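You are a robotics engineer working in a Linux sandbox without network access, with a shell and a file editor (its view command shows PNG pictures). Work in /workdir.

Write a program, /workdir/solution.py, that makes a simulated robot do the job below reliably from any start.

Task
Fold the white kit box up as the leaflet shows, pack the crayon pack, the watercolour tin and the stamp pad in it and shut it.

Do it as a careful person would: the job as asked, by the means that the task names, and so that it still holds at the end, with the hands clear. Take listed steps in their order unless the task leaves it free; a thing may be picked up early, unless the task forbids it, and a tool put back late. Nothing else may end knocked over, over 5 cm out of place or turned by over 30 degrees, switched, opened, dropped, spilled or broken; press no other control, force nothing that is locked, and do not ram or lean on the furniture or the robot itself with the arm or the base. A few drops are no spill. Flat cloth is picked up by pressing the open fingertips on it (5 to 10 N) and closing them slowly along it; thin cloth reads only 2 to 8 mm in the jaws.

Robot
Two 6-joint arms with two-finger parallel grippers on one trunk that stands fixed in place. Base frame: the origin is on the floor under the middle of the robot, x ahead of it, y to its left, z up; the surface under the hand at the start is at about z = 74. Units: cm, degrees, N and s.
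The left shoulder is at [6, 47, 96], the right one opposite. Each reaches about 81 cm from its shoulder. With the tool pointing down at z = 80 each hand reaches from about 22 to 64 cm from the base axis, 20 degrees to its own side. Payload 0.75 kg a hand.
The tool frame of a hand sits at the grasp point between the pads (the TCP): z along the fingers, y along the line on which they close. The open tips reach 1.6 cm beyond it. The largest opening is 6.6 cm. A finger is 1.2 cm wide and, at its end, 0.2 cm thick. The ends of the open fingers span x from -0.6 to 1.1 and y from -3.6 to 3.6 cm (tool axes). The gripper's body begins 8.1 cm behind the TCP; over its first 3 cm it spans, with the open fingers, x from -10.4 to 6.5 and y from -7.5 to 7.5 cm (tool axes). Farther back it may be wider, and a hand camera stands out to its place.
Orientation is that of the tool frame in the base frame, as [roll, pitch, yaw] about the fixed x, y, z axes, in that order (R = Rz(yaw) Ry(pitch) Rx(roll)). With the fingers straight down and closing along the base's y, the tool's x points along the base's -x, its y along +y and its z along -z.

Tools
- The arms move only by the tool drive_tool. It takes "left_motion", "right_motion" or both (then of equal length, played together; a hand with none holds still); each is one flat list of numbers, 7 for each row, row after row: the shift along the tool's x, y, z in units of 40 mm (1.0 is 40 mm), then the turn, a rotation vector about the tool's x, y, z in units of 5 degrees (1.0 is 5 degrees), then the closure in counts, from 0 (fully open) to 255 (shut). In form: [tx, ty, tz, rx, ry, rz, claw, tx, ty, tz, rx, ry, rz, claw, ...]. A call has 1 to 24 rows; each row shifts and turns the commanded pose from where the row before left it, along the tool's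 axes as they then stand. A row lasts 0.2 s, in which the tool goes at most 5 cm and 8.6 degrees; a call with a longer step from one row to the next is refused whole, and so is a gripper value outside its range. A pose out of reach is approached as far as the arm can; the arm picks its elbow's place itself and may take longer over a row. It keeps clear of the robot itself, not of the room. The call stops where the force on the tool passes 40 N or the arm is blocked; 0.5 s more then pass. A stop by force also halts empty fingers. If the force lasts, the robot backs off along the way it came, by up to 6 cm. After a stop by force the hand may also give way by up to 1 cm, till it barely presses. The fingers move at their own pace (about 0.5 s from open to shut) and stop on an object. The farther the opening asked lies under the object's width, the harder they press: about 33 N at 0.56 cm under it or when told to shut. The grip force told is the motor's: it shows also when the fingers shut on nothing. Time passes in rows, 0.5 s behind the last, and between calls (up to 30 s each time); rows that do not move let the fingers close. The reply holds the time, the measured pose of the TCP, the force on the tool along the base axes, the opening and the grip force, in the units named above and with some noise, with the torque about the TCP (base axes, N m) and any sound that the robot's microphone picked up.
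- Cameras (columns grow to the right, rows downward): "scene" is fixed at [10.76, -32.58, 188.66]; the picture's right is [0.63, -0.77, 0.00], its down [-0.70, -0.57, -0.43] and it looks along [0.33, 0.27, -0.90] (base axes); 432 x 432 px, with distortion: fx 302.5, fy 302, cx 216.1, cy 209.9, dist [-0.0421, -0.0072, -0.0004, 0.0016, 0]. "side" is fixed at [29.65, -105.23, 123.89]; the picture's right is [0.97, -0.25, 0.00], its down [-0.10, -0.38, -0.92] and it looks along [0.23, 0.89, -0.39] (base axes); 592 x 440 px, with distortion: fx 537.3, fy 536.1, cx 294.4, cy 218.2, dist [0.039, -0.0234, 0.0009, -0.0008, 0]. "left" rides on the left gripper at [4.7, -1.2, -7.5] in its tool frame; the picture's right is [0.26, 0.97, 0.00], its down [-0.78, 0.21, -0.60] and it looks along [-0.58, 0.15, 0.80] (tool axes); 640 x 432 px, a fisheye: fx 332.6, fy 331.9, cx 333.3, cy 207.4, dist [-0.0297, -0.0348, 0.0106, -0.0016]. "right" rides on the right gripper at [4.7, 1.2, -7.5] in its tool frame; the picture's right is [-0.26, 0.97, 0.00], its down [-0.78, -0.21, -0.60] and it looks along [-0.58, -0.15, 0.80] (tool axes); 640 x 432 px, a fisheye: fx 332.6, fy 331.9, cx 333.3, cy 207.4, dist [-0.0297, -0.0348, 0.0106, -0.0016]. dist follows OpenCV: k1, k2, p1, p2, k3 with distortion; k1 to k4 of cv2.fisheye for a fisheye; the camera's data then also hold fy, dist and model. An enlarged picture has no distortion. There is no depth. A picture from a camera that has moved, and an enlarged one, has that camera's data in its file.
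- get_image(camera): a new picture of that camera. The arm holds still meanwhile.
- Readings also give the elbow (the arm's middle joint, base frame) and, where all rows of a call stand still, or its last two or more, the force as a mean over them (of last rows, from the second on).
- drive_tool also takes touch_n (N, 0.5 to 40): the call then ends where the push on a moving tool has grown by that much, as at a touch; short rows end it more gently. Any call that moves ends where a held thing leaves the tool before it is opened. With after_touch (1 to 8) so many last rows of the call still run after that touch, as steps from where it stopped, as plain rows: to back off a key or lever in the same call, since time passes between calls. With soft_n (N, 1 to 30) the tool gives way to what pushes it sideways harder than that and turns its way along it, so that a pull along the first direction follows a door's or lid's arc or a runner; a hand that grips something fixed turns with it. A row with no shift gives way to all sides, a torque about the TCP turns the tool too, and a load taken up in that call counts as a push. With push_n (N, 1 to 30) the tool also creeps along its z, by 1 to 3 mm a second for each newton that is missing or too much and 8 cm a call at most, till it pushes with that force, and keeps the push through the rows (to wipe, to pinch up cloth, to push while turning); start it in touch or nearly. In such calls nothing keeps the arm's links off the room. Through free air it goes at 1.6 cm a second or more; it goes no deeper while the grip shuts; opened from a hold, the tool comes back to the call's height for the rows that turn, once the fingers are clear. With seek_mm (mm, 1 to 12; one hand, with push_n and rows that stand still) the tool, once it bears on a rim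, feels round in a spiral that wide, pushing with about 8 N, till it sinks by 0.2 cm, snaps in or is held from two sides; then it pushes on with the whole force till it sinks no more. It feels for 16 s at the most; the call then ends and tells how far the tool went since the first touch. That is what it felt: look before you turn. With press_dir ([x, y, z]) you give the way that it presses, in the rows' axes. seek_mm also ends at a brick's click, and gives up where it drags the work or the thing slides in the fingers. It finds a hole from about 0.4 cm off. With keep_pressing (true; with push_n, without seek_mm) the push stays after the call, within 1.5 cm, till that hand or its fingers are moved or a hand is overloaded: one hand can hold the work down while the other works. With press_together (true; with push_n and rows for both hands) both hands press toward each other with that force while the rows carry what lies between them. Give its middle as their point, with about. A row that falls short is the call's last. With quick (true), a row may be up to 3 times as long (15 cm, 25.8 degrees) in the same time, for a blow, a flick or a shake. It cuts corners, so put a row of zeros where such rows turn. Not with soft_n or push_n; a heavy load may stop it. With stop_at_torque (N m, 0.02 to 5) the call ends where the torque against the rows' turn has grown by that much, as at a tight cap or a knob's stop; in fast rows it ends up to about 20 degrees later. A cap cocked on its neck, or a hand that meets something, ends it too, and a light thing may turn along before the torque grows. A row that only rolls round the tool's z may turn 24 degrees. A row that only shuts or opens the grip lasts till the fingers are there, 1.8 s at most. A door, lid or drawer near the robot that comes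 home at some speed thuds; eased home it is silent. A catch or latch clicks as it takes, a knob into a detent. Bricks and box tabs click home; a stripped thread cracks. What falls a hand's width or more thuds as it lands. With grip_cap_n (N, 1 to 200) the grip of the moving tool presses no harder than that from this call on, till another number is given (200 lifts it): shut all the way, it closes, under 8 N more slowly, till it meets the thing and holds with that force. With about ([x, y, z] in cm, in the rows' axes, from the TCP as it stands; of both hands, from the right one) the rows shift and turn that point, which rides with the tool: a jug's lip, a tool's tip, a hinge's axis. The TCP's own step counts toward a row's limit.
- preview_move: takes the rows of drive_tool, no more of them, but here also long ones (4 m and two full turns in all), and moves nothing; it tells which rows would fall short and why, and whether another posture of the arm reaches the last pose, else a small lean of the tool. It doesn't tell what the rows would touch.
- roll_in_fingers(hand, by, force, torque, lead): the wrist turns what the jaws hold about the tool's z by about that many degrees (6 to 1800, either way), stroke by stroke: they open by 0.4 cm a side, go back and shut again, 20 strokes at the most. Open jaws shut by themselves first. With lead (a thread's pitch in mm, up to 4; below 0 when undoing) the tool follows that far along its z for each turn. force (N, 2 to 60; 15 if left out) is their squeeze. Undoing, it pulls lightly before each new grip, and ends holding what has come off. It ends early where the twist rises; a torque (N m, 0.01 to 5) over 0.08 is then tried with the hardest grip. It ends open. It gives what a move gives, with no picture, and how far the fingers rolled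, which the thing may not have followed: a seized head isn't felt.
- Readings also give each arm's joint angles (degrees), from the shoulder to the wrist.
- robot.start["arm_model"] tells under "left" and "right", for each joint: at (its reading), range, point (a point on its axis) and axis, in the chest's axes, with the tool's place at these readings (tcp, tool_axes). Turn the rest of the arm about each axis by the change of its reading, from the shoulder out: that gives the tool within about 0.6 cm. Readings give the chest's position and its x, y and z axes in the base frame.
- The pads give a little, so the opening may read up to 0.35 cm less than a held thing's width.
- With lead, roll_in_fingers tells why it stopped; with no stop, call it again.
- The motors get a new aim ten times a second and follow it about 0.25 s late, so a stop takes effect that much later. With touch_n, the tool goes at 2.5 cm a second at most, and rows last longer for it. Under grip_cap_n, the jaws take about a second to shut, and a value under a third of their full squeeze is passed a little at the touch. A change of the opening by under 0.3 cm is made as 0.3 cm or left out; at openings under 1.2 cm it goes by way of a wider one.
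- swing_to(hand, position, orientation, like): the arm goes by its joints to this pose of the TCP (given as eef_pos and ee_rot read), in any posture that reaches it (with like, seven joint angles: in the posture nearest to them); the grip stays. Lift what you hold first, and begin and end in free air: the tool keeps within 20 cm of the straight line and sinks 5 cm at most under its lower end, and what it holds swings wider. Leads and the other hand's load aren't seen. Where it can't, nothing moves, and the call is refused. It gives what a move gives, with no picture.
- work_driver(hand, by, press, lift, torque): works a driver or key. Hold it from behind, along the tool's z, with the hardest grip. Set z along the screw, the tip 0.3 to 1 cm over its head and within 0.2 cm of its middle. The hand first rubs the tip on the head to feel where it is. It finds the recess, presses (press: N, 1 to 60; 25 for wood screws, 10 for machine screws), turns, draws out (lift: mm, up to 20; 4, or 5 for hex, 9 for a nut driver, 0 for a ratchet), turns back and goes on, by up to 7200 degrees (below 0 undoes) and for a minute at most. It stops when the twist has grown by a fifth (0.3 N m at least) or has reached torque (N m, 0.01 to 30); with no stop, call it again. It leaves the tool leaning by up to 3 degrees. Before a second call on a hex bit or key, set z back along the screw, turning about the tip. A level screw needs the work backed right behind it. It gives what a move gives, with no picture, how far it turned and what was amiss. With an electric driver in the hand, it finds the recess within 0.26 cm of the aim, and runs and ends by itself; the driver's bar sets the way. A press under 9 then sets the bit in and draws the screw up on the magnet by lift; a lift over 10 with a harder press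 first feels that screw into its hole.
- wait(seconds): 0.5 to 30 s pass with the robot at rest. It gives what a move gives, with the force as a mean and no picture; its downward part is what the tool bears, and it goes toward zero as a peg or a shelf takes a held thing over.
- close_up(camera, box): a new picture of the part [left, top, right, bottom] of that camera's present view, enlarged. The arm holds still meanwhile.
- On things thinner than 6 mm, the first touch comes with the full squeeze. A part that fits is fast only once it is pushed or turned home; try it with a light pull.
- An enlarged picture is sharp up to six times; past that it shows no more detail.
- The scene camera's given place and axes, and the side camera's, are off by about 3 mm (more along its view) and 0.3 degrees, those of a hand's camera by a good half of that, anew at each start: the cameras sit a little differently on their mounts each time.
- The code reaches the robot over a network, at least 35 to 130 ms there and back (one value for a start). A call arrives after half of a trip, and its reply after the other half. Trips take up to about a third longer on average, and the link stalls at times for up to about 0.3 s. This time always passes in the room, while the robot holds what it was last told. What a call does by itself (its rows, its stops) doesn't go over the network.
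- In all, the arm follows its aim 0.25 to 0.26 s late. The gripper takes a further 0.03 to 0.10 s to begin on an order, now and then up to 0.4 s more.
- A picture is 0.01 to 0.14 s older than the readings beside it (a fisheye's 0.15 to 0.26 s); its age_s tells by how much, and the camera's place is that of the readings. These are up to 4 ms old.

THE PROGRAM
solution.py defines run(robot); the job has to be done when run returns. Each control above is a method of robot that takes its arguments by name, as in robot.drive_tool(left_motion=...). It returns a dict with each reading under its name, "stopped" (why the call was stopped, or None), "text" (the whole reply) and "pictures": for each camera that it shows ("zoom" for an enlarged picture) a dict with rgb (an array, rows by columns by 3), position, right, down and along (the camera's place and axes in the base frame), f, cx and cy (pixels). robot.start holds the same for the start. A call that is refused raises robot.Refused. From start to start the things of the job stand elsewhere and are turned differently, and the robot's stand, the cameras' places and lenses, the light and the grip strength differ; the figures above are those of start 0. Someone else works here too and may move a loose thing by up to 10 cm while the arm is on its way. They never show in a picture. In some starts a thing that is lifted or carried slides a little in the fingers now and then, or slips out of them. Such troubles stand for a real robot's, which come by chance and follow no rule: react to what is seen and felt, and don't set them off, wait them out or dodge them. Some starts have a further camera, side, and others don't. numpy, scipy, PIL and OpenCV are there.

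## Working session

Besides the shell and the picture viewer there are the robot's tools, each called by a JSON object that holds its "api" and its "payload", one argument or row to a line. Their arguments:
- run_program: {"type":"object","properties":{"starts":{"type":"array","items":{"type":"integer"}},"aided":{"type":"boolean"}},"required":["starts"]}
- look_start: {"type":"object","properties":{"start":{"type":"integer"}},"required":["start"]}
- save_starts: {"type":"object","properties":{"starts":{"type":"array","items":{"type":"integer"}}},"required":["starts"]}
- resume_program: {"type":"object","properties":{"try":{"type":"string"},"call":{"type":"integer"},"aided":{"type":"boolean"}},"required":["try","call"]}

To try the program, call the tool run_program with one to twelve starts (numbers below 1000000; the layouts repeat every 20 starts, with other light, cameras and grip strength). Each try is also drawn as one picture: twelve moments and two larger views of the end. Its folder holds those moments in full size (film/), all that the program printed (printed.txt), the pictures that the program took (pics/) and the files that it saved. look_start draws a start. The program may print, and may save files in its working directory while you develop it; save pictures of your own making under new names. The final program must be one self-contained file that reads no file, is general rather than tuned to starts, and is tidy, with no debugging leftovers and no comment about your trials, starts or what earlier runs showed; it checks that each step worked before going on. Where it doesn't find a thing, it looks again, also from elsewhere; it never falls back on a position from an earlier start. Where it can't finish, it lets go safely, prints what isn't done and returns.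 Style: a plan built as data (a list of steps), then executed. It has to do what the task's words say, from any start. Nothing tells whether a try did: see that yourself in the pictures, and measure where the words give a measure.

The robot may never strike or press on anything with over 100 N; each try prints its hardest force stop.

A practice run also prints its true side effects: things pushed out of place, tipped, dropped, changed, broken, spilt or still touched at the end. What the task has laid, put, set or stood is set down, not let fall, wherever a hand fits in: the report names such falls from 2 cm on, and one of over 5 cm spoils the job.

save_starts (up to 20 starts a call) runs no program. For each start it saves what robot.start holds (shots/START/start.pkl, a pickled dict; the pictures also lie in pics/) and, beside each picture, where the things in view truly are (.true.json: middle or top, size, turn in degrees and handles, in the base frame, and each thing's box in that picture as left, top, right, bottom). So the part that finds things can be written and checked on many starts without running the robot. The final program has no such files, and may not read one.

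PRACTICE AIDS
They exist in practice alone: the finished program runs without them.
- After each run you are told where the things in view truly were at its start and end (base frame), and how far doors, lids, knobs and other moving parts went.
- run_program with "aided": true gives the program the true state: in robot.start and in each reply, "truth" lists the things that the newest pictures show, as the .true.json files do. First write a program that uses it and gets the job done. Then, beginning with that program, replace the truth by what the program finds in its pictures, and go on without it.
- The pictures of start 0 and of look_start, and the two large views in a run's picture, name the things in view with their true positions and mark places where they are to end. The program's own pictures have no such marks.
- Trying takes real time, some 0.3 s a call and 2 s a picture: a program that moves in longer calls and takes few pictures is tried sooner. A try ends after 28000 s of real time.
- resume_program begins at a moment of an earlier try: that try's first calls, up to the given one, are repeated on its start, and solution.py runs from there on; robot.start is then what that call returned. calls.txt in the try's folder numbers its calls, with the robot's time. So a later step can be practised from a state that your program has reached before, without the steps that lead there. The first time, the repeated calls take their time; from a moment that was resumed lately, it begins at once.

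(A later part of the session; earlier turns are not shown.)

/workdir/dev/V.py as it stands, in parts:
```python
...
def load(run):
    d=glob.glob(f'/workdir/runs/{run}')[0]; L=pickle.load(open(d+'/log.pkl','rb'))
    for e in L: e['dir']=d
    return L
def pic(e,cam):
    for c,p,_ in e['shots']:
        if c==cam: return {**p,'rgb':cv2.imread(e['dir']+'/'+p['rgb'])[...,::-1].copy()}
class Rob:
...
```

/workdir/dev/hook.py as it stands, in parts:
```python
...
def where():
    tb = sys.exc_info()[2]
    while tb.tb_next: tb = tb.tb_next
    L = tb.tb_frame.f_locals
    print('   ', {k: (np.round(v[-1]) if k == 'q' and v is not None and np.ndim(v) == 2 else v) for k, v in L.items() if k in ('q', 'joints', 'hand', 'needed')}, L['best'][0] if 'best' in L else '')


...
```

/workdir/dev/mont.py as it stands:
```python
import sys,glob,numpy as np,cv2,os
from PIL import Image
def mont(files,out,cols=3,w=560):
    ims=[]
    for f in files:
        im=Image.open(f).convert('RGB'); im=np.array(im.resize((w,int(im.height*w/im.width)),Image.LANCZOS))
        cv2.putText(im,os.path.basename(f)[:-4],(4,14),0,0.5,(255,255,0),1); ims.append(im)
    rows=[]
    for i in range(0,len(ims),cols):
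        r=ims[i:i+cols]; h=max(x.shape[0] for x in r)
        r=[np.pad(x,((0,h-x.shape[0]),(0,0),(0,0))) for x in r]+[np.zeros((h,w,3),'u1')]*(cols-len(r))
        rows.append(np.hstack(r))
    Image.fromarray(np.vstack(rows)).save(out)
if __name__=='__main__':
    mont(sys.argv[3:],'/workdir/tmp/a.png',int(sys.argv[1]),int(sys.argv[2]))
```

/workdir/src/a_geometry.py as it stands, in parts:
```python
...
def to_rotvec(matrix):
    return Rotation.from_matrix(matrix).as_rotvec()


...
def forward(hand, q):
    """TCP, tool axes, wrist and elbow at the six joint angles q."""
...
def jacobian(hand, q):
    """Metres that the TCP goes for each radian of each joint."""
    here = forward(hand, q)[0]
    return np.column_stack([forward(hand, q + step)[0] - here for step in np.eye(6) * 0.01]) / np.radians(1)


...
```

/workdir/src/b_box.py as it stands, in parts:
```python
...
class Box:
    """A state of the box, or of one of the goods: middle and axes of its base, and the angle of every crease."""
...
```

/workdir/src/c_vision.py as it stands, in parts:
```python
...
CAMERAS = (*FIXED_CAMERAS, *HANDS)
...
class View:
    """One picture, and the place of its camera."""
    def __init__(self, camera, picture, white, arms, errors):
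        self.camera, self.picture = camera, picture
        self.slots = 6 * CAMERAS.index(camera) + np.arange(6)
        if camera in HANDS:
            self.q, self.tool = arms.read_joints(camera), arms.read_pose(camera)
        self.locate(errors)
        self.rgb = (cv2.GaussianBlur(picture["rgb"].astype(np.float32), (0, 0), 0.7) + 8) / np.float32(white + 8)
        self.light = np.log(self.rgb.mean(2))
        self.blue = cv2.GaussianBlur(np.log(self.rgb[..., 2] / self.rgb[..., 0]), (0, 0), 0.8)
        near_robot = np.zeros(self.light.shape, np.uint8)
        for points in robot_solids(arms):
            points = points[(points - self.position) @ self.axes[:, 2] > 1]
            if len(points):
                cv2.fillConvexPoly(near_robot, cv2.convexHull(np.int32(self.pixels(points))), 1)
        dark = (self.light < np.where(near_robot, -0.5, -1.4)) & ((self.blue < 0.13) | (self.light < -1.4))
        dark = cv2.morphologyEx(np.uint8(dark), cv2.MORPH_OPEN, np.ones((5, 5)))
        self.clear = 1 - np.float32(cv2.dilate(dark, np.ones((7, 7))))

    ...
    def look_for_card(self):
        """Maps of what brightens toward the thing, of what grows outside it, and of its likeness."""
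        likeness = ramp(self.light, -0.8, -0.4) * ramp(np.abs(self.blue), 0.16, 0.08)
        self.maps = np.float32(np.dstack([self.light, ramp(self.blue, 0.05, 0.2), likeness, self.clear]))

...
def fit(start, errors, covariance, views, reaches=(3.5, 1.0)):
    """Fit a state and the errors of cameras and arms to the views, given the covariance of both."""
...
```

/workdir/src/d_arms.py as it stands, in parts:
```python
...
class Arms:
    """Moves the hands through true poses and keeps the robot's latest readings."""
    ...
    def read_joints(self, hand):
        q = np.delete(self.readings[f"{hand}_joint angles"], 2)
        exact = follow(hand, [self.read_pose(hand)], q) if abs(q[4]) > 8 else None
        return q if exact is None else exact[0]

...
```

View /workdir/tmp/a.png

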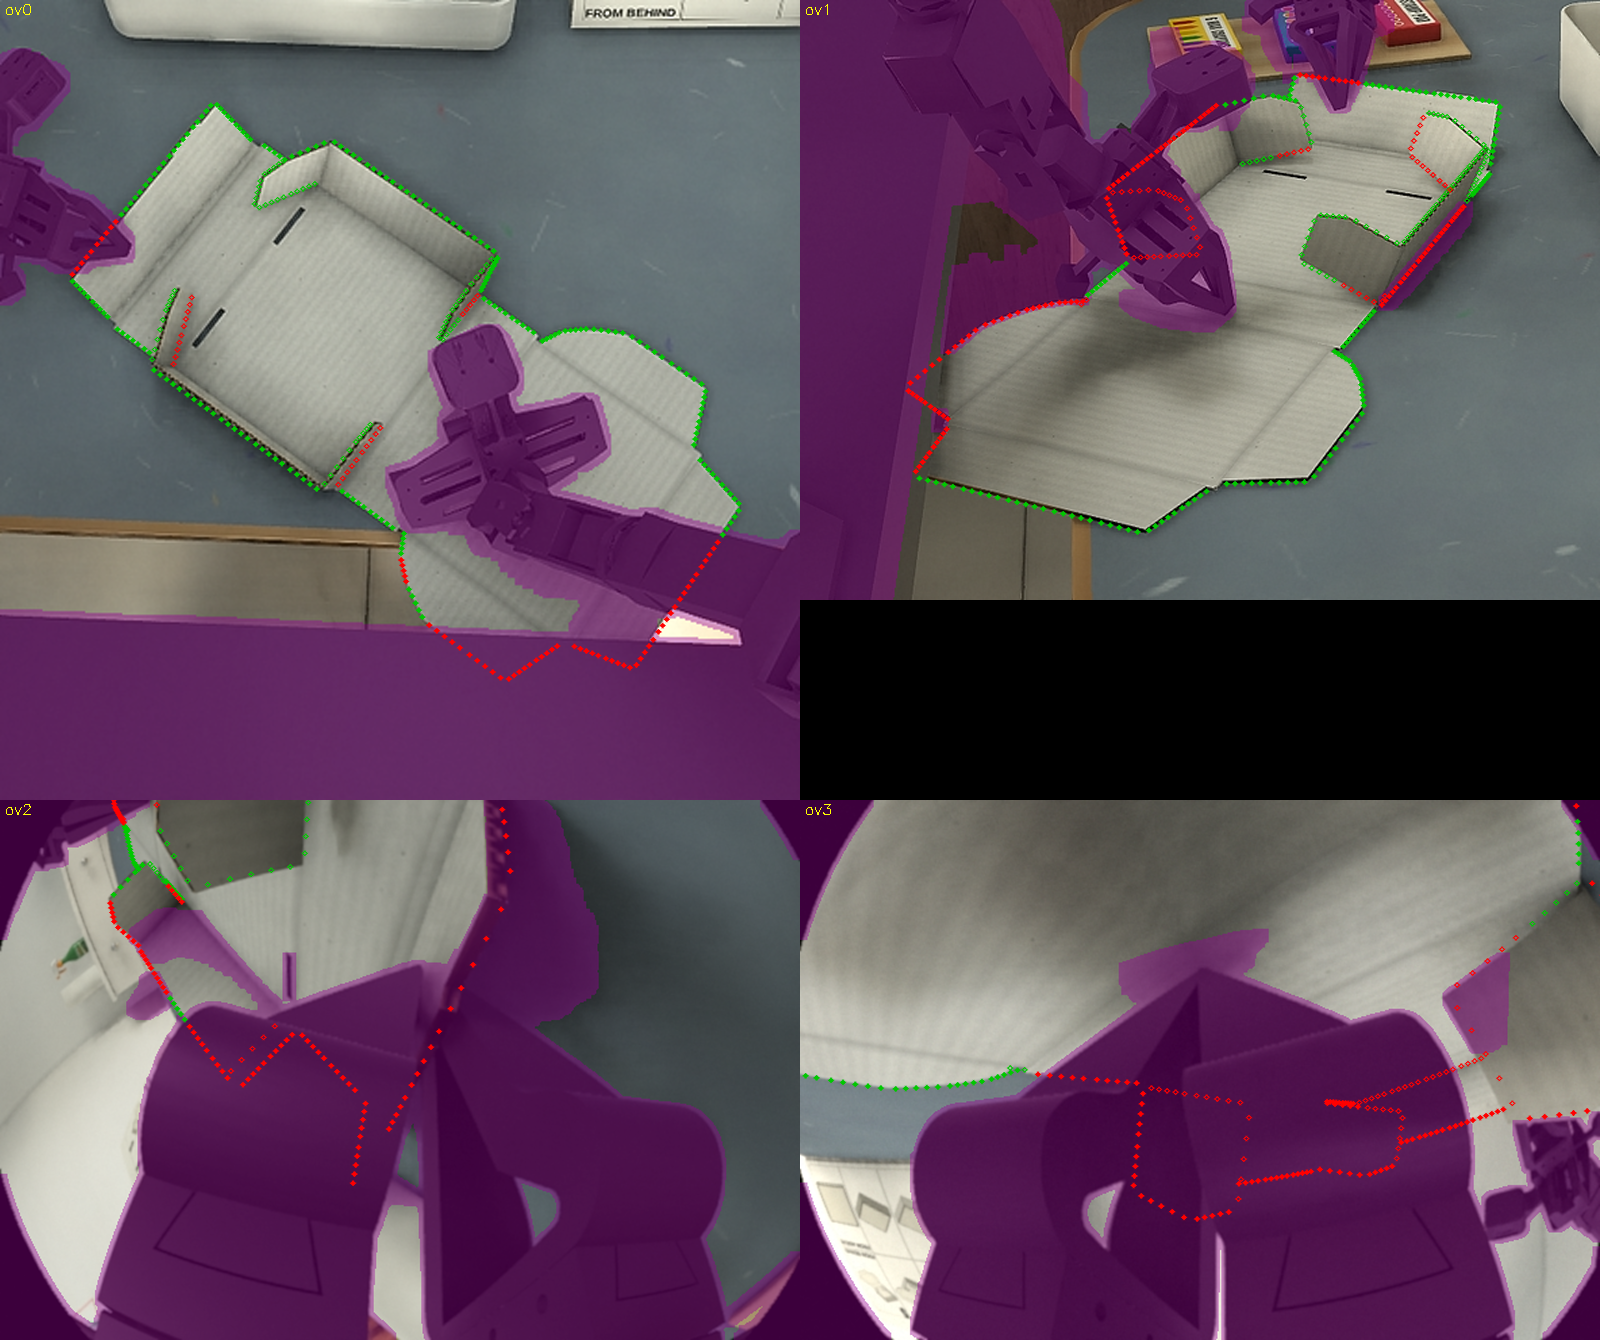

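```bash
cd /workdir; python3 - <<'E'
s=open('/workdir/src/c_vision.py').read()
s=s.replace("dark = (self.light < np.where(near_robot, -0.5, -1.4)) & ((self.blue < 0.13) | (self.light < -1.4))","dark = (self.light < -2.4) | (near_robot > 0) & (self.light < np.where(self.blue < 0.11, -0.65, -1.7))")
open('/workdir/src/c_vision.py','w').write(s)
E
cat > tmp/v2.py <<'E'
import sys; sys.path.insert(0,'/workdir/dev')
from V import *
from multiprocessing import Pool
def white(p):
    a=p['rgb'].reshape(-1,3).astype(float); l=a.mean(1); return np.median(a[l>np.percentile(l,80)],0)
def job(run):
    L=load(run); W={c:white(pic(L[0],c)) for c in CAMERAS}; out=[]
    for i,e in enumerate(L):
        if e['caller']=='roll_over' and i%6: continue
        arms=Arms(Rob(e)); err=np.zeros(24)
        views=[View(c,pic(e,c),W[c],arms,err) for c in HANDS]
        for v in views: v.look_for_card()
        true=Box(*e['true']); sd=np.r_[.05,.05,.05,.2,.2,.2,[.7]*14,[.3]*12,[1,1,1.5,3,2,3]*2]
        try: F=fit(true,err,np.diag(sd**2),views)
        except Setback: continue
        for k,h in enumerate(HANDS):
            s=slice(32+6*k,38+6*k); out.append((run,e['n'],e['caller'],h,arms.read_joints(h),F.errors[12+6*k:18+6*k],F.covariance[s,s]))
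    return out
with Pool(2) as p: R=sum(p.map(job,['084_start'+n for n in '0 1 3 7 8 9 12 14'.split()]),[])
pickle.dump(R,open('/workdir/tmp/hand.pkl','wb'))
E
time python3 tmp/v2.py; cat > tmp/v3.py <<'E'
import sys; sys.path.insert(0,'/workdir/dev')
from V import *
R=pickle.load(open('/workdir/tmp/hand.pkl','rb'))
for run,n,c,h,q,e,P in R:
    if run==sys.argv[1] and h==sys.argv[2]:
        p0,R0=forward(h,q)[:2]; p1,R1=forward(h,q+e)[:2]; J=jacobian(h,q)*100*np.pi/180; sd=np.sqrt(np.diag(J@P@J.T))
        if np.linalg.norm(sd)<.6: print(n,c[:6],np.round(q).astype(int),'e',e.round(1),'dp',(p1-p0).round(1),'dR',np.degrees(to_rotvec(R0.T@R1)).round(1),round(np.linalg.norm(sd),2))
E
python3 tmp/v3.py 084_start3 left; python3 tmp/v3.py 084_start0 right
```

```text
6 start [ 25 -21 135  27  44 -53] e [-0.6  0.1  0.   3.3 -0.1  0.2] dp [ 0.  -0.5  0.3] dR [ 1.1 -1.8 -3.1] 0.26
11 approa [49 32 91 -3 46 11] e [-1.1 -0.   0.4  3.2  0.   0.1] dp [-0.1  0.3 -0.2] dR [ 2.   0.8 -3.4] 0.2
20 approa [49 39 92 -3 37 12] e [-1.2  0.1 -0.2  3.2  0.8 -0.3] dp [ 0.1  0.4 -0.1] dR [ 1.5  1.  -3.4] 0.2
29 drag [ 56  33 104  -7  31  22] e [-1.4  0.2  0.4  2.7 -0.5 -0.5] dp [ 0.4  0.5 -0.3] dR [ 1.   0.6 -3.1] 0.21
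34 drag [ 58  32 106  -8  31  25] e [-1.1  0.1  0.3  2.5  0.   0.1] dp [ 0.2  0.5 -0.2] dR [ 0.8  0.9 -3.4] 0.21
39 drag [ 58  32 106  -8  30  25] e [-1.2  0.   0.4  2.7 -0.1 -0.1] dp [ 0.2  0.5 -0.2] dR [ 0.9  0.9 -3.3] 0.21
44 make_h [ 59  23 105  -7  41  23] e [-1.1  0.1  0.3  2.9 -0.   0.2] dp [ 0.   0.4 -0.3] dR [ 1.4  1.1 -3.5] 0.21
56 make_h [ 55  26 135 134  38 -58] e [-1.5 -0.7 -0.3  1.9 -0.5  0.2] dp [1.7 0.2 0.6] dR [ 1.4 -2.5 -2.2] 0.37
65 carry_ [ 39  24 106  31  57  26] e [-1.2  0.2  0.2  3.9  0.3 -0.8] dp [ 0.2 -0.3  0.3] dR [ 3.   1.5 -2.5] 0.2
70 approa [ 45  12 134  74  18 -13] e [-1.6 -0.1 -0.3  2.8  1.2 -0.1] dp [0.8 0.1 0.4] dR [ 1.5 -0.1 -3.8] 0.23
78 take [ 48  25 128  99  15 -36] e [-0.7 -0.5  0.3  2.9  0.1  0. ] dp [0.6 0.1 0.4] dR [ 0.9 -0.8 -3.3] 0.24
83 raise_ [31 35 87 52 71 26] e [-0.5 -0.2  0.6  3.8 -0.2 -0.1] dp [ 0.3 -0.5  0.7] dR [ 3.4  1.3 -1.7] 0.36
89 approa [31 35 86 52 72 26] e [-0.2 -0.4  0.5  3.3 -0.7  0.2] dp [ 0.3 -0.6  0.8] dR [ 3.2  0.7 -1.5] 0.4
97 take [31 35 86 52 72 26] e [-0.9 -0.7  0.2  3.2  0.8  0.6] dp [ 0.4 -0.2  1.3] dR [ 3.2  1.5 -1.9] 0.43
105 raise_ [ 25 -23 135  27  44 -53] e [ 0.1  0.9 -0.7  3.  -0.4  1.3] dp [ 0.3 -0.8  0.3] dR [ 1.1 -1.7 -3.4] 0.37
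110 raise_ [ 25 -23 135  27  44 -53] e [-0.5  0.5 -0.5  3.3  0.1  0.1] dp [ 0.2 -0.6  0.4] dR [ 1.1 -1.8 -2.8] 0.38
121 carry_ [ 25 -23 136  27  44 -53] e [-0.9  0.1 -0.6  3.   0.9  0.3] dp [ 0.1 -0.4  0.6] dR [ 1.2 -1.7 -3.1] 0.34
126 approa [38 35 95 48 31 11] e [-1.  -0.9  0.3  1.8  1.2  1.9] dp [0.3 0.4 0.8] dR [ 1.1  0.5 -4.1] 0.37
135 take [41 45 87 50 29 10] e [-0.9 -0.3  0.   2.6  0.4  0.8] dp [0.6 0.2 0.5] dR [ 1.4 -0.  -3.7] 0.42
180 carry_ [ 25 -22 135  27  44 -53] e [ 0.3 -0.5  0.4  2.6 -0.3  1.6] dp [-0.3 -0.6  0.3] dR [ 1.  -1.7 -3.2] 0.32
187 approa [ 41  34  84  12  57 -35] e [-0.8 -0.2  0.3  2.9  0.1  0.1] dp [-0.1 -0.1  0.2] dR [ 2.  -1.3 -2.5] 0.25
196 take [ 40  43  80  18  56 -40] e [-0.8 -0.4  0.6  2.7  0.8 -2.8] dp [-0.3  0.1  0.3] dR [ 2.2 -0.9  0.5] 0.5
212 carry_ [ 25 -23 136  27  44 -53] e [-0.1 -0.1 -0.1  2.6 -0.   1.6] dp [-0.  -0.5  0.4] dR [ 1.  -1.6 -3.5] 0.3
219 approa [ 64  15 116 -18  46 153] e [-1.2  0.3 -0.2  3.1  1.2 -0.1] dp [-0.2  0.5 -0.3] dR [-2.7 -0.3 -3.2] 0.35
228 take [ 62  24 117 -22  37 156] e [-1.2  0.7  0.2  1.5  0.9  0.5] dp [ 0.1  1.  -0.6] dR [-1.9 -1.3 -2.7] 0.49
244 carry_ [ 25 -23 135  27  44 -53] e [ 0.1  0.5 -0.5  2.6 -0.2  1.4] dp [ 0.1 -0.7  0.4] dR [ 1.  -1.6 -3.2] 0.33
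249 approa [ 31  24 118  74  30 -52] e [-1.1 -0.2 -0.3  2.5  0.7  0.8] dp [0.8 0.1 0.6] dR [ 1.1 -1.6 -3.5] 0.29
257 take [ 35  35 111  83  27 -58] e [-1.3 -0.2 -0.5  2.1  0.7  0.6] dp [1.1 0.2 0.6] dR [ 0.9 -1.7 -3.2] 0.29
264 approa [ 27  41  97  63  40 -52] e [-1.2 -0.2 -0.1  3.2  0.6 -0.3] dp [0.9 0.2 0.7] dR [ 1.4 -2.2 -2.8] 0.29
272 crease [ 27  41  97  63  40 -52] e [-1.2  0.1 -0.5  3.3  0.8 -0.8] dp [1.  0.1 0.6] dR [ 1.6 -2.2 -2.4] 0.34
278 crease [ 68  39  45 -21  83  32] e [-0.9 -0.3  0.1  3.3  1.4  0.5] dp [-0.4  0.5 -0.3] dR [ 1.8  3.  -1.7] 0.46
290 carry_ [ 41  18 116  26  20  -4] e [-1.1  0.2 -0.2  2.9  0.5  0.8] dp [0.4 0.3 0. ] dR [ 0.7  0.1 -4.4] 0.24
295 approa [ 24  49  68  41  67 -15] e [-1.  -0.5 -0.1  2.6  1.2  1. ] dp [0.3 0.1 1.1] dR [ 2.7 -0.6 -2.5] 0.35
304 take [ 28  55  66  43  62 -15] e [-1.1  0.1 -0.1  3.7  0.  -1.8] dp [ 0.7 -0.1  0.6] dR [ 3.2 -1.6 -0.8] 0.37
311 approa [ 34  32 117  84  25 -33] e [-1.1 -0.2 -0.3  2.9  0.1 -0.3] dp [1.1 0.3 0.5] dR [ 1.4 -1.5 -3. ] 0.33
319 raise_ [ 34  32 117  84  25 -33] e [-0.9 -0.3 -0.1  2.7  0.3  1.4] dp [0.9 0.2 0.6] dR [ 1.4 -1.2 -4.4] 0.32
330 carry_ [47 40 66 -3 79 61] e [ 0.7 -0.2  0.5  0.7  0.7  0.7] dp [-1.  -0.2 -0.1] dR [-0.7  1.1 -0.1] 0.43
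336 approa [  25   32  119  104   49 -147] e [ 0.5  0.9 -0.5  3.2 -2.6  0.6] dp [ 1.   0.  -0.7] dR [-2.9  1.  -2.8] 0.32
369 roll_o [  35   41  102  107   42 -139] e [-1.5  0.3  0.2  3.7  1.8 -0.8] dp [1.3 0.7 0.5] dR [-2.  -2.6 -3. ] 0.37
417 carry_ [ 25 -23 135  27  44 -53] e [-0.4  0.6 -0.   3.7 -0.9 -0.8] dp [ 0.3 -0.6  0.2] dR [ 0.9 -2.1 -2.4] 0.28
489 carry_ [ 25 -23 135  27  44 -53] e [-0.6  1.1 -0.7  3.7 -0.  -0.1] dp [ 0.4 -0.7  0.3] dR [ 1.4 -1.8 -3.2] 0.3
495 approa [ 72  48  57 -14  70 -17] e [-1.1 -0.   0.3  3.4  0.4 -0.1] dp [-0.1  0.4 -0.4] dR [ 3.3 -0.  -2.1] 0.19
504 take [ 70  54  56 -15  65 -17] e [-0.5  0.   0.5  1.9  1.   0.2] dp [-0.3  0.7 -0.4] dR [ 2.2  1.  -1.4] 0.42
514 bring [ 25 -23 135  27  44 -53] e [-0.8  0.8 -1.   3.3  0.7  0.3] dp [ 0.3 -0.6  0.5] dR [ 1.4 -1.6 -3.2] 0.29
520 approa [ 72  48  56 -12  74 -10] e [-1.1 -0.3  0.7  3.5  0.4  0.1] dp [-0.2  0.5 -0.3] dR [ 3.4  0.4 -2.1] 0.18
539 bring [ 25 -23 135  27  44 -53] e [ 0.3  0.   0.2  2.7 -1.1  0.9] dp [ 0.  -0.7  0.3] dR [ 0.5 -2.  -2.6] 0.28
544 approa [  25   32  117   99   50 -144] e [-1.   0.6  0.1  0.6 -1.7  0.8] dp [ 0.8  1.  -0.9] dR [-1.9  1.5 -2.2] 0.56
611 carry_ [ 25 -23 135  27  44 -53] e [-0.2  0.6 -0.8  3.   0.2  0.9] dp [ 0.2 -0.7  0.5] dR [ 1.2 -1.8 -3.2] 0.31
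6 start [  9 -36 138  25  60 -55] e [ 0.9  0.7 -0.3 -1.4 -0.5 -2.1] dp [ 0.2 -0.  -0.2] dR [ 0.4  1.  -3.5] 0.28
11 approa [  9 -36 138  25  60 -55] e [ 0.7  0.8 -0.4 -1.3 -0.3 -2.3] dp [ 0.2 -0.1 -0.2] dR [ 0.3  1.  -3.4] 0.29
20 approa [ 19  25 103   7  41 -25] e [ 0.5  0.1 -0.4 -1.5  0.3 -2.3] dp [0.1 0.1 0. ] dR [ 0.7  0.5 -3.9] 0.28
29 drag [ 20  33 105   7  31 -26] e [ 0.4 -0.   0.1 -1.2  0.4 -2. ] dp [-0.3  0.  -0.1] dR [ 0.3  0.7 -3.4] 0.6
34 drag [ 21  33 105   7  31 -25] e [ 0.5  0.1 -0.2 -1.7  0.5 -1.6] dp [-0.1  0.1 -0. ] dR [ 0.5  0.7 -3.6] 0.53
44 make_h [ 22  33 106   7  30 -25] e [ 0.5  0.2  0.1 -1.9 -0.5 -1.1] dp [-0.   0.  -0.2] dR [ 0.9  0.2 -3.2] 0.51
56 make_h [  8 -38 138  25  60 -56] e [ 0.5  0.9 -0.4 -1.1 -0.3 -2.4] dp [ 0.2 -0.1 -0.2] dR [ 0.2  1.  -3.3] 0.31
65 carry_ [  8 -37 138  25  60 -56] e [ 0.4  0.8 -0.4 -1.  -0.2 -3. ] dp [ 0.2 -0.1 -0.2] dR [ 0.2  0.9 -3.6] 0.29
70 approa [  8 -37 138  25  60 -56] e [ 0.3  0.8 -0.5 -1.  -0.  -3. ] dp [ 0.2 -0.2 -0.1] dR [ 0.2  0.9 -3.6] 0.28
78 take [  8 -37 138  25  60 -56] e [ 0.6  0.7 -0.  -1.  -0.6 -2.9] dp [ 0.2 -0.1 -0.3] dR [ 0.3  0.8 -3.6] 0.28
83 raise_ [  8 -37 138  25  60 -56] e [ 0.5  0.6 -1.4 -1.6  1.3 -1.6] dp [ 0.1 -0.1  0.3] dR [-0.   1.4 -3.1] 0.47
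89 approa [ 76  10 119 -73  46  25] e [ 0.   0.7 -0.3 -2.5 -1.1 -1.2] dp [ 0.1  0.8 -0.1] dR [ 0.9 -1.5 -3.3] 0.42
110 raise_ [ 49  24 117   7  35 -43] e [ 0.2 -0.1  0.2 -1.8  0.2 -1.1] dp [ 0.  -0.3 -0. ] dR [ 0.5  1.  -2.7] 0.55
121 carry_ [  8 -37 138  25  60 -56] e [ 0.5  0.7 -0.2 -1.1 -0.5 -2.8] dp [ 0.2 -0.1 -0.2] dR [ 0.4  0.9 -3.6] 0.27
126 approa [  8 -37 138  25  60 -56] e [ 0.6  0.8 -0.2 -1.2 -0.7 -2.8] dp [ 0.2 -0.1 -0.3] dR [ 0.4  0.9 -3.7] 0.27
135 take [  8 -37 138  25  60 -56] e [ 0.4  0.8 -0.4 -1.1 -0.3 -3. ] dp [ 0.3 -0.1 -0.2] dR [ 0.3  0.9 -3.7] 0.28
140 raise_ [  8 -37 138  25  60 -56] e [ 0.6 -0.2  0.7 -1.  -1.1 -2.7] dp [-0.  -0.1 -0.4] dR [ 0.8  0.5 -3.6] 0.23
180 carry_ [  9 -37 138  25  60 -55] e [ 0.8  0.9 -0.3 -1.2 -0.5 -2.3] dp [ 0.2 -0.  -0.3] dR [ 0.2  1.  -3.4] 0.3
187 approa [ 54   7 127 -13  34 135] e [ 0.5  0.6 -0.2 -1.7 -0.3 -1.9] dp [ 0.1  0.2 -0.2] dR [-0.6 -0.5 -3.9] 0.24
196 take [ 52  18 126 -18  25 139] e [ 0.7  0.4 -0.5 -0.7  0.1 -2.3] dp [-0.1  0.4 -0.1] dR [-0.2 -0.  -3.6] 0.34
212 carry_ [  8 -38 138  25  60 -55] e [ 0.8  0.3  0.7 -0.8 -1.4 -3.2] dp [ 0.1  0.  -0.5] dR [ 0.4  0.5 -3.8] 0.35
219 approa [ 37  37  76  13  70 -41] e [ 0.7 -0.2  0.5 -1.1 -0.9 -2.2] dp [-0.1  0.2 -0.2] dR [ 1.2  0.4 -3.3] 0.3
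227 take [ 38  43  78  14  62 -43] e [ 1.  -0.   0.2 -1.8 -0.7 -1.5] dp [-0.2  0.2 -0.2] dR [ 1.5  0.9 -3.3] 0.38
243 carry_ [  8 -37 138  25  60 -56] e [ 1.4  0.8  0.3 -1.2 -1.5 -2.2] dp [ 0.2  0.2 -0.5] dR [ 0.4  0.8 -3.7] 0.29
248 approa [  8 -37 138  25  60 -56] e [ 1.2  0.9  0.2 -1.1 -1.4 -2.4] dp [ 0.2  0.1 -0.5] dR [ 0.3  0.8 -3.6] 0.29
257 take [  8 -37 138  25  60 -56] e [ 1.2  0.7  0.5 -1.  -1.6 -2.4] dp [ 0.2  0.1 -0.6] dR [ 0.4  0.7 -3.5] 0.28
264 approa [ 61  16 124 -63  22  92] e [ 0.4  0.1 -0.2 -1.1 -0.6 -2.4] dp [-0.2  0.5  0.1] dR [-0.9 -0.5 -3.8] 0.21
272 crease [ 60  29 124 -98  20 129] e [ 0.6  0.1  0.2 -2.1 -0.3 -2. ] dp [-0.4  0.4 -0.1] dR [-0.9 -0.1 -4.6] 0.34
278 crease [ 60  29 124 -98  20 129] e [ 0.8 -0.2  0.1 -1.4 -0.6 -2. ] dp [-0.6  0.6  0.1] dR [-1.2 -0.1 -4. ] 0.59
290 carry_ [  9 -37 138  25  60 -55] e [ 1.5  1.2  0.1 -1.1 -1.5 -2.1] dp [ 0.3  0.2 -0.5] dR [ 0.3  0.8 -3.6] 0.31
295 approa [  9 -37 138  25  60 -55] e [ 1.3  0.8 -0.9 -1.7  0.1 -1.3] dp [ 0.2  0.1 -0. ] dR [ 0.1  1.3 -3.3] 0.38
304 take [  9 -37 138  25  60 -55] e [ 1.   1.   0.  -0.9 -1.1 -2.7] dp [ 0.2  0.1 -0.4] dR [ 0.2  0.7 -3.7] 0.39
311 approa [ 50  32  91  15  35 148] e [ 0.4  0.4 -0.5 -0.9  0.3 -2.4] dp [-0.1  0.2 -0.2] dR [-0.1 -0.4 -3.5] 0.25
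330 carry_ [ 51  40  95  19  23 146] e [ 0.6  0.3 -0.3 -1.2 -0.  -2.2] dp [-0.3  0.3 -0.2] dR [-0.2 -0.3 -3.8] 0.27
369 roll_o [ 51  40  95  19  23 146] e [ 0.4  0.4 -0.4 -1.  -0.1 -1.8] dp [-0.1  0.2 -0.2] dR [-0.2 -0.1 -3.1] 0.33
496 carry_ [  9 -37 138  25  60 -55] e [ 0.9  1.6 -0.9 -1.2 -0.3 -2.2] dp [ 0.4  0.1 -0.2] dR [-0.1  1.2 -3.4] 0.29
501 approa [ -4  32 105  48  63 -47] e [ 1.   0.1 -0.3 -1.4 -0.5 -2.3] dp [-0.1  0.4 -0.3] dR [ 1.2  1.1 -3.8] 0.35
509 take [  4  30 108  52  59 -44] e [ 1.3  0.5 -0.4 -1.2 -0.7 -2. ] dp [-0.2  0.5 -0.5] dR [ 1.1  1.2 -3.6] 0.37
515 approa [  9  20 122  58  46 -36] e [ 1.1  0.6 -0.2 -0.6 -0.6 -2.6] dp [-0.3  0.4 -0.5] dR [ 0.7  0.8 -3.6] 0.37
523 raise_ [  9  20 122  58  46 -36] e [ 0.6  0.2  0.  -1.3 -0.  -1.6] dp [-0.4  0.1 -0.3] dR [ 0.8  1.1 -2.8] 0.52
529 raise_ [47 23 83 -4 72 46] e [ 0.4  0.2 -0.  -0.9 -0.3 -2.2] dp [ 0.1  0.1 -0.1] dR [ 0.5 -0.7 -2.9] 0.55
537 raise_ [  4  23 123  71  58 -50] e [ 1.   0.1 -0.6 -1.8 -0.3 -1.1] dp [-0.3  0.4 -0.2] dR [ 1.2  1.5 -3.1] 0.44
544 carry_ [  5  18 101  40  68 -23] e [ 0.9  0.2  0.1 -1.3 -0.7 -1.9] dp [-0.2  0.2 -0.5] dR [ 1.3  0.6 -3. ] 0.43
550 approa [  26   -4  161  151   32 -107] e [ 0.8  0.1 -0.4 -1.7 -0.9 -1.3] dp [-0.3  0.5 -0.1] dR [-0.   1.4 -3.3] 0.31
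558 take [  32    8  153  163   35 -113] e [ 1.  -0.4 -0.1 -0.9 -1.  -2.2] dp [-0.5  0.5 -0. ] dR [-0.   1.3 -3.6] 0.34
571 carry_ [ 33  -2 131  15  32  92] e [ 0.3  0.4 -0.8 -1.7  0.8 -2.5] dp [ 0.2 -0.  -0. ] dR [ 0.5 -0.8 -4.2] 0.46
577 approa [ 10  15 100  33  69 -13] e [ 1.2  0.2  0.3 -1.2 -1.2 -1.6] dp [-0.2  0.4 -0.6] dR [ 1.4  0.2 -2.9] 0.42
585 take [ 14  19 103  36  61 -14] e [ 1.   0.5  0.  -1.  -1.  -2.4] dp [-0.1  0.4 -0.5] dR [ 1.1  0.2 -3.5] 0.39
598 carry_ [ 46  11 107  -2  72  76] e [ 0.2  0.3  0.3 -0.9 -1.  -2.7] dp [ 0.2  0.  -0.3] dR [-0.2 -0.9 -3.2] 0.35
607 carry_ [  8 -37 138  25  60 -56] e [ 1.4  0.9 -0.4 -1.5 -0.6 -1.7] dp [ 0.2  0.1 -0.2] dR [ 0.2  1.  -3.5] 0.34
613 approa [  7  51  67  44  98 172] e [ 0.8  0.1 -0.3 -1.5 -0.2 -2.2] dp [-0.2  0.2 -0.3] dR [-1.9 -0.4 -2.7] 0.23
621 take [ 12  50  74  46  91 172] e [ 0.5 -0.2  0.2 -1.6 -0.5 -2.2] dp [-0.3 -0.  -0.3] dR [-1.9 -0.1 -2.5] 0.23
635 carry_ [ 24  39  71  18  78 134] e [ 0.6  0.1  0.3 -1.1 -0.8 -2.7] dp [-0.1  0.1 -0.4] dR [-1.  -0.7 -3.4] 0.49
640 approa [ 24  39  70  18  78 134] e [ 0.7  0.5  0.6 -1.  -0.8 -1.9] dp [-0.3  0.1 -0.8] dR [-0.6 -1.1 -2.5] 0.59
650 approa [ 44  -1 143  60  24  86] e [ 0.4  0.7 -0.7 -1.3  0.3 -1.8] dp [-0.1  0.3 -0.1] dR [ 0.6 -0.5 -3.4] 0.54
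662 flatte [ 44  -2 144  61  24  85] e [-0.   0.6 -0.7 -2.1  0.7 -1.3] dp [ 0.   0.1 -0.1] dR [ 0.7 -0.7 -3.2] 0.47
690 carry_ [  8 -37 138  25  60 -56] e [ 1.4  1.4  0.5 -0.8 -2.  -2. ] dp [ 0.3  0.3 -0.8] dR [ 0.1  0.7 -2.9] 0.31
695 approa [  8 -37 138  25  60 -56] e [ 1.1  1.6  0.1 -0.7 -1.5 -2.2] dp [ 0.4  0.2 -0.6] dR [-0.   0.8 -3. ] 0.32
704 approa [ 45   2 133  27  34 -69] e [ 0.5  0.8 -0.6 -1.   0.  -1.9] dp [ 0.   0.2 -0.2] dR [-0.1  0.6 -3.3] 0.48
716 flatte [ 45   2 133  27  34 -69] e [ 0.7  1.1 -0.7 -1.6 -0.5 -2. ] dp [ 0.2  0.2 -0.4] dR [ 0.3  0.9 -3.8] 0.47
743 carry_ [  8 -37 138  25  60 -56] e [ 1.3  1.7  0.1 -0.8 -1.7 -2.1] dp [ 0.4  0.2 -0.7] dR [ 0.1  0.8 -3. ] 0.3
748 approa [  8 -37 138  25  60 -55] e [ 1.2  1.   0.3 -0.9 -1.4 -2.1] dp [ 0.2  0.2 -0.6] dR [ 0.2  0.7 -3.1] 0.32
757 approa [ 45   2 132  27  34 -68] e [ 0.6  0.9 -0.9 -0.9  0.1 -1.8] dp [ 0.1  0.4 -0.2] dR [-0.1  0.5 -3.1] 0.46
769 flatte [ 45   2 133  27  34 -69] e [ 0.7  1.1 -0.6 -1.5 -0.5 -2.2] dp [ 0.1  0.2 -0.4] dR [ 0.2  0.9 -3.9] 0.47
796 carry_ [  9 -38 138  25  60 -55] e [ 1.3  1.1  0.7 -0.7 -1.9 -1.9] dp [ 0.2  0.2 -0.8] dR [ 0.2  0.6 -2.8] 0.3
real	0m28.812s
user	0m47.265s
sys	0m0.990s
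```

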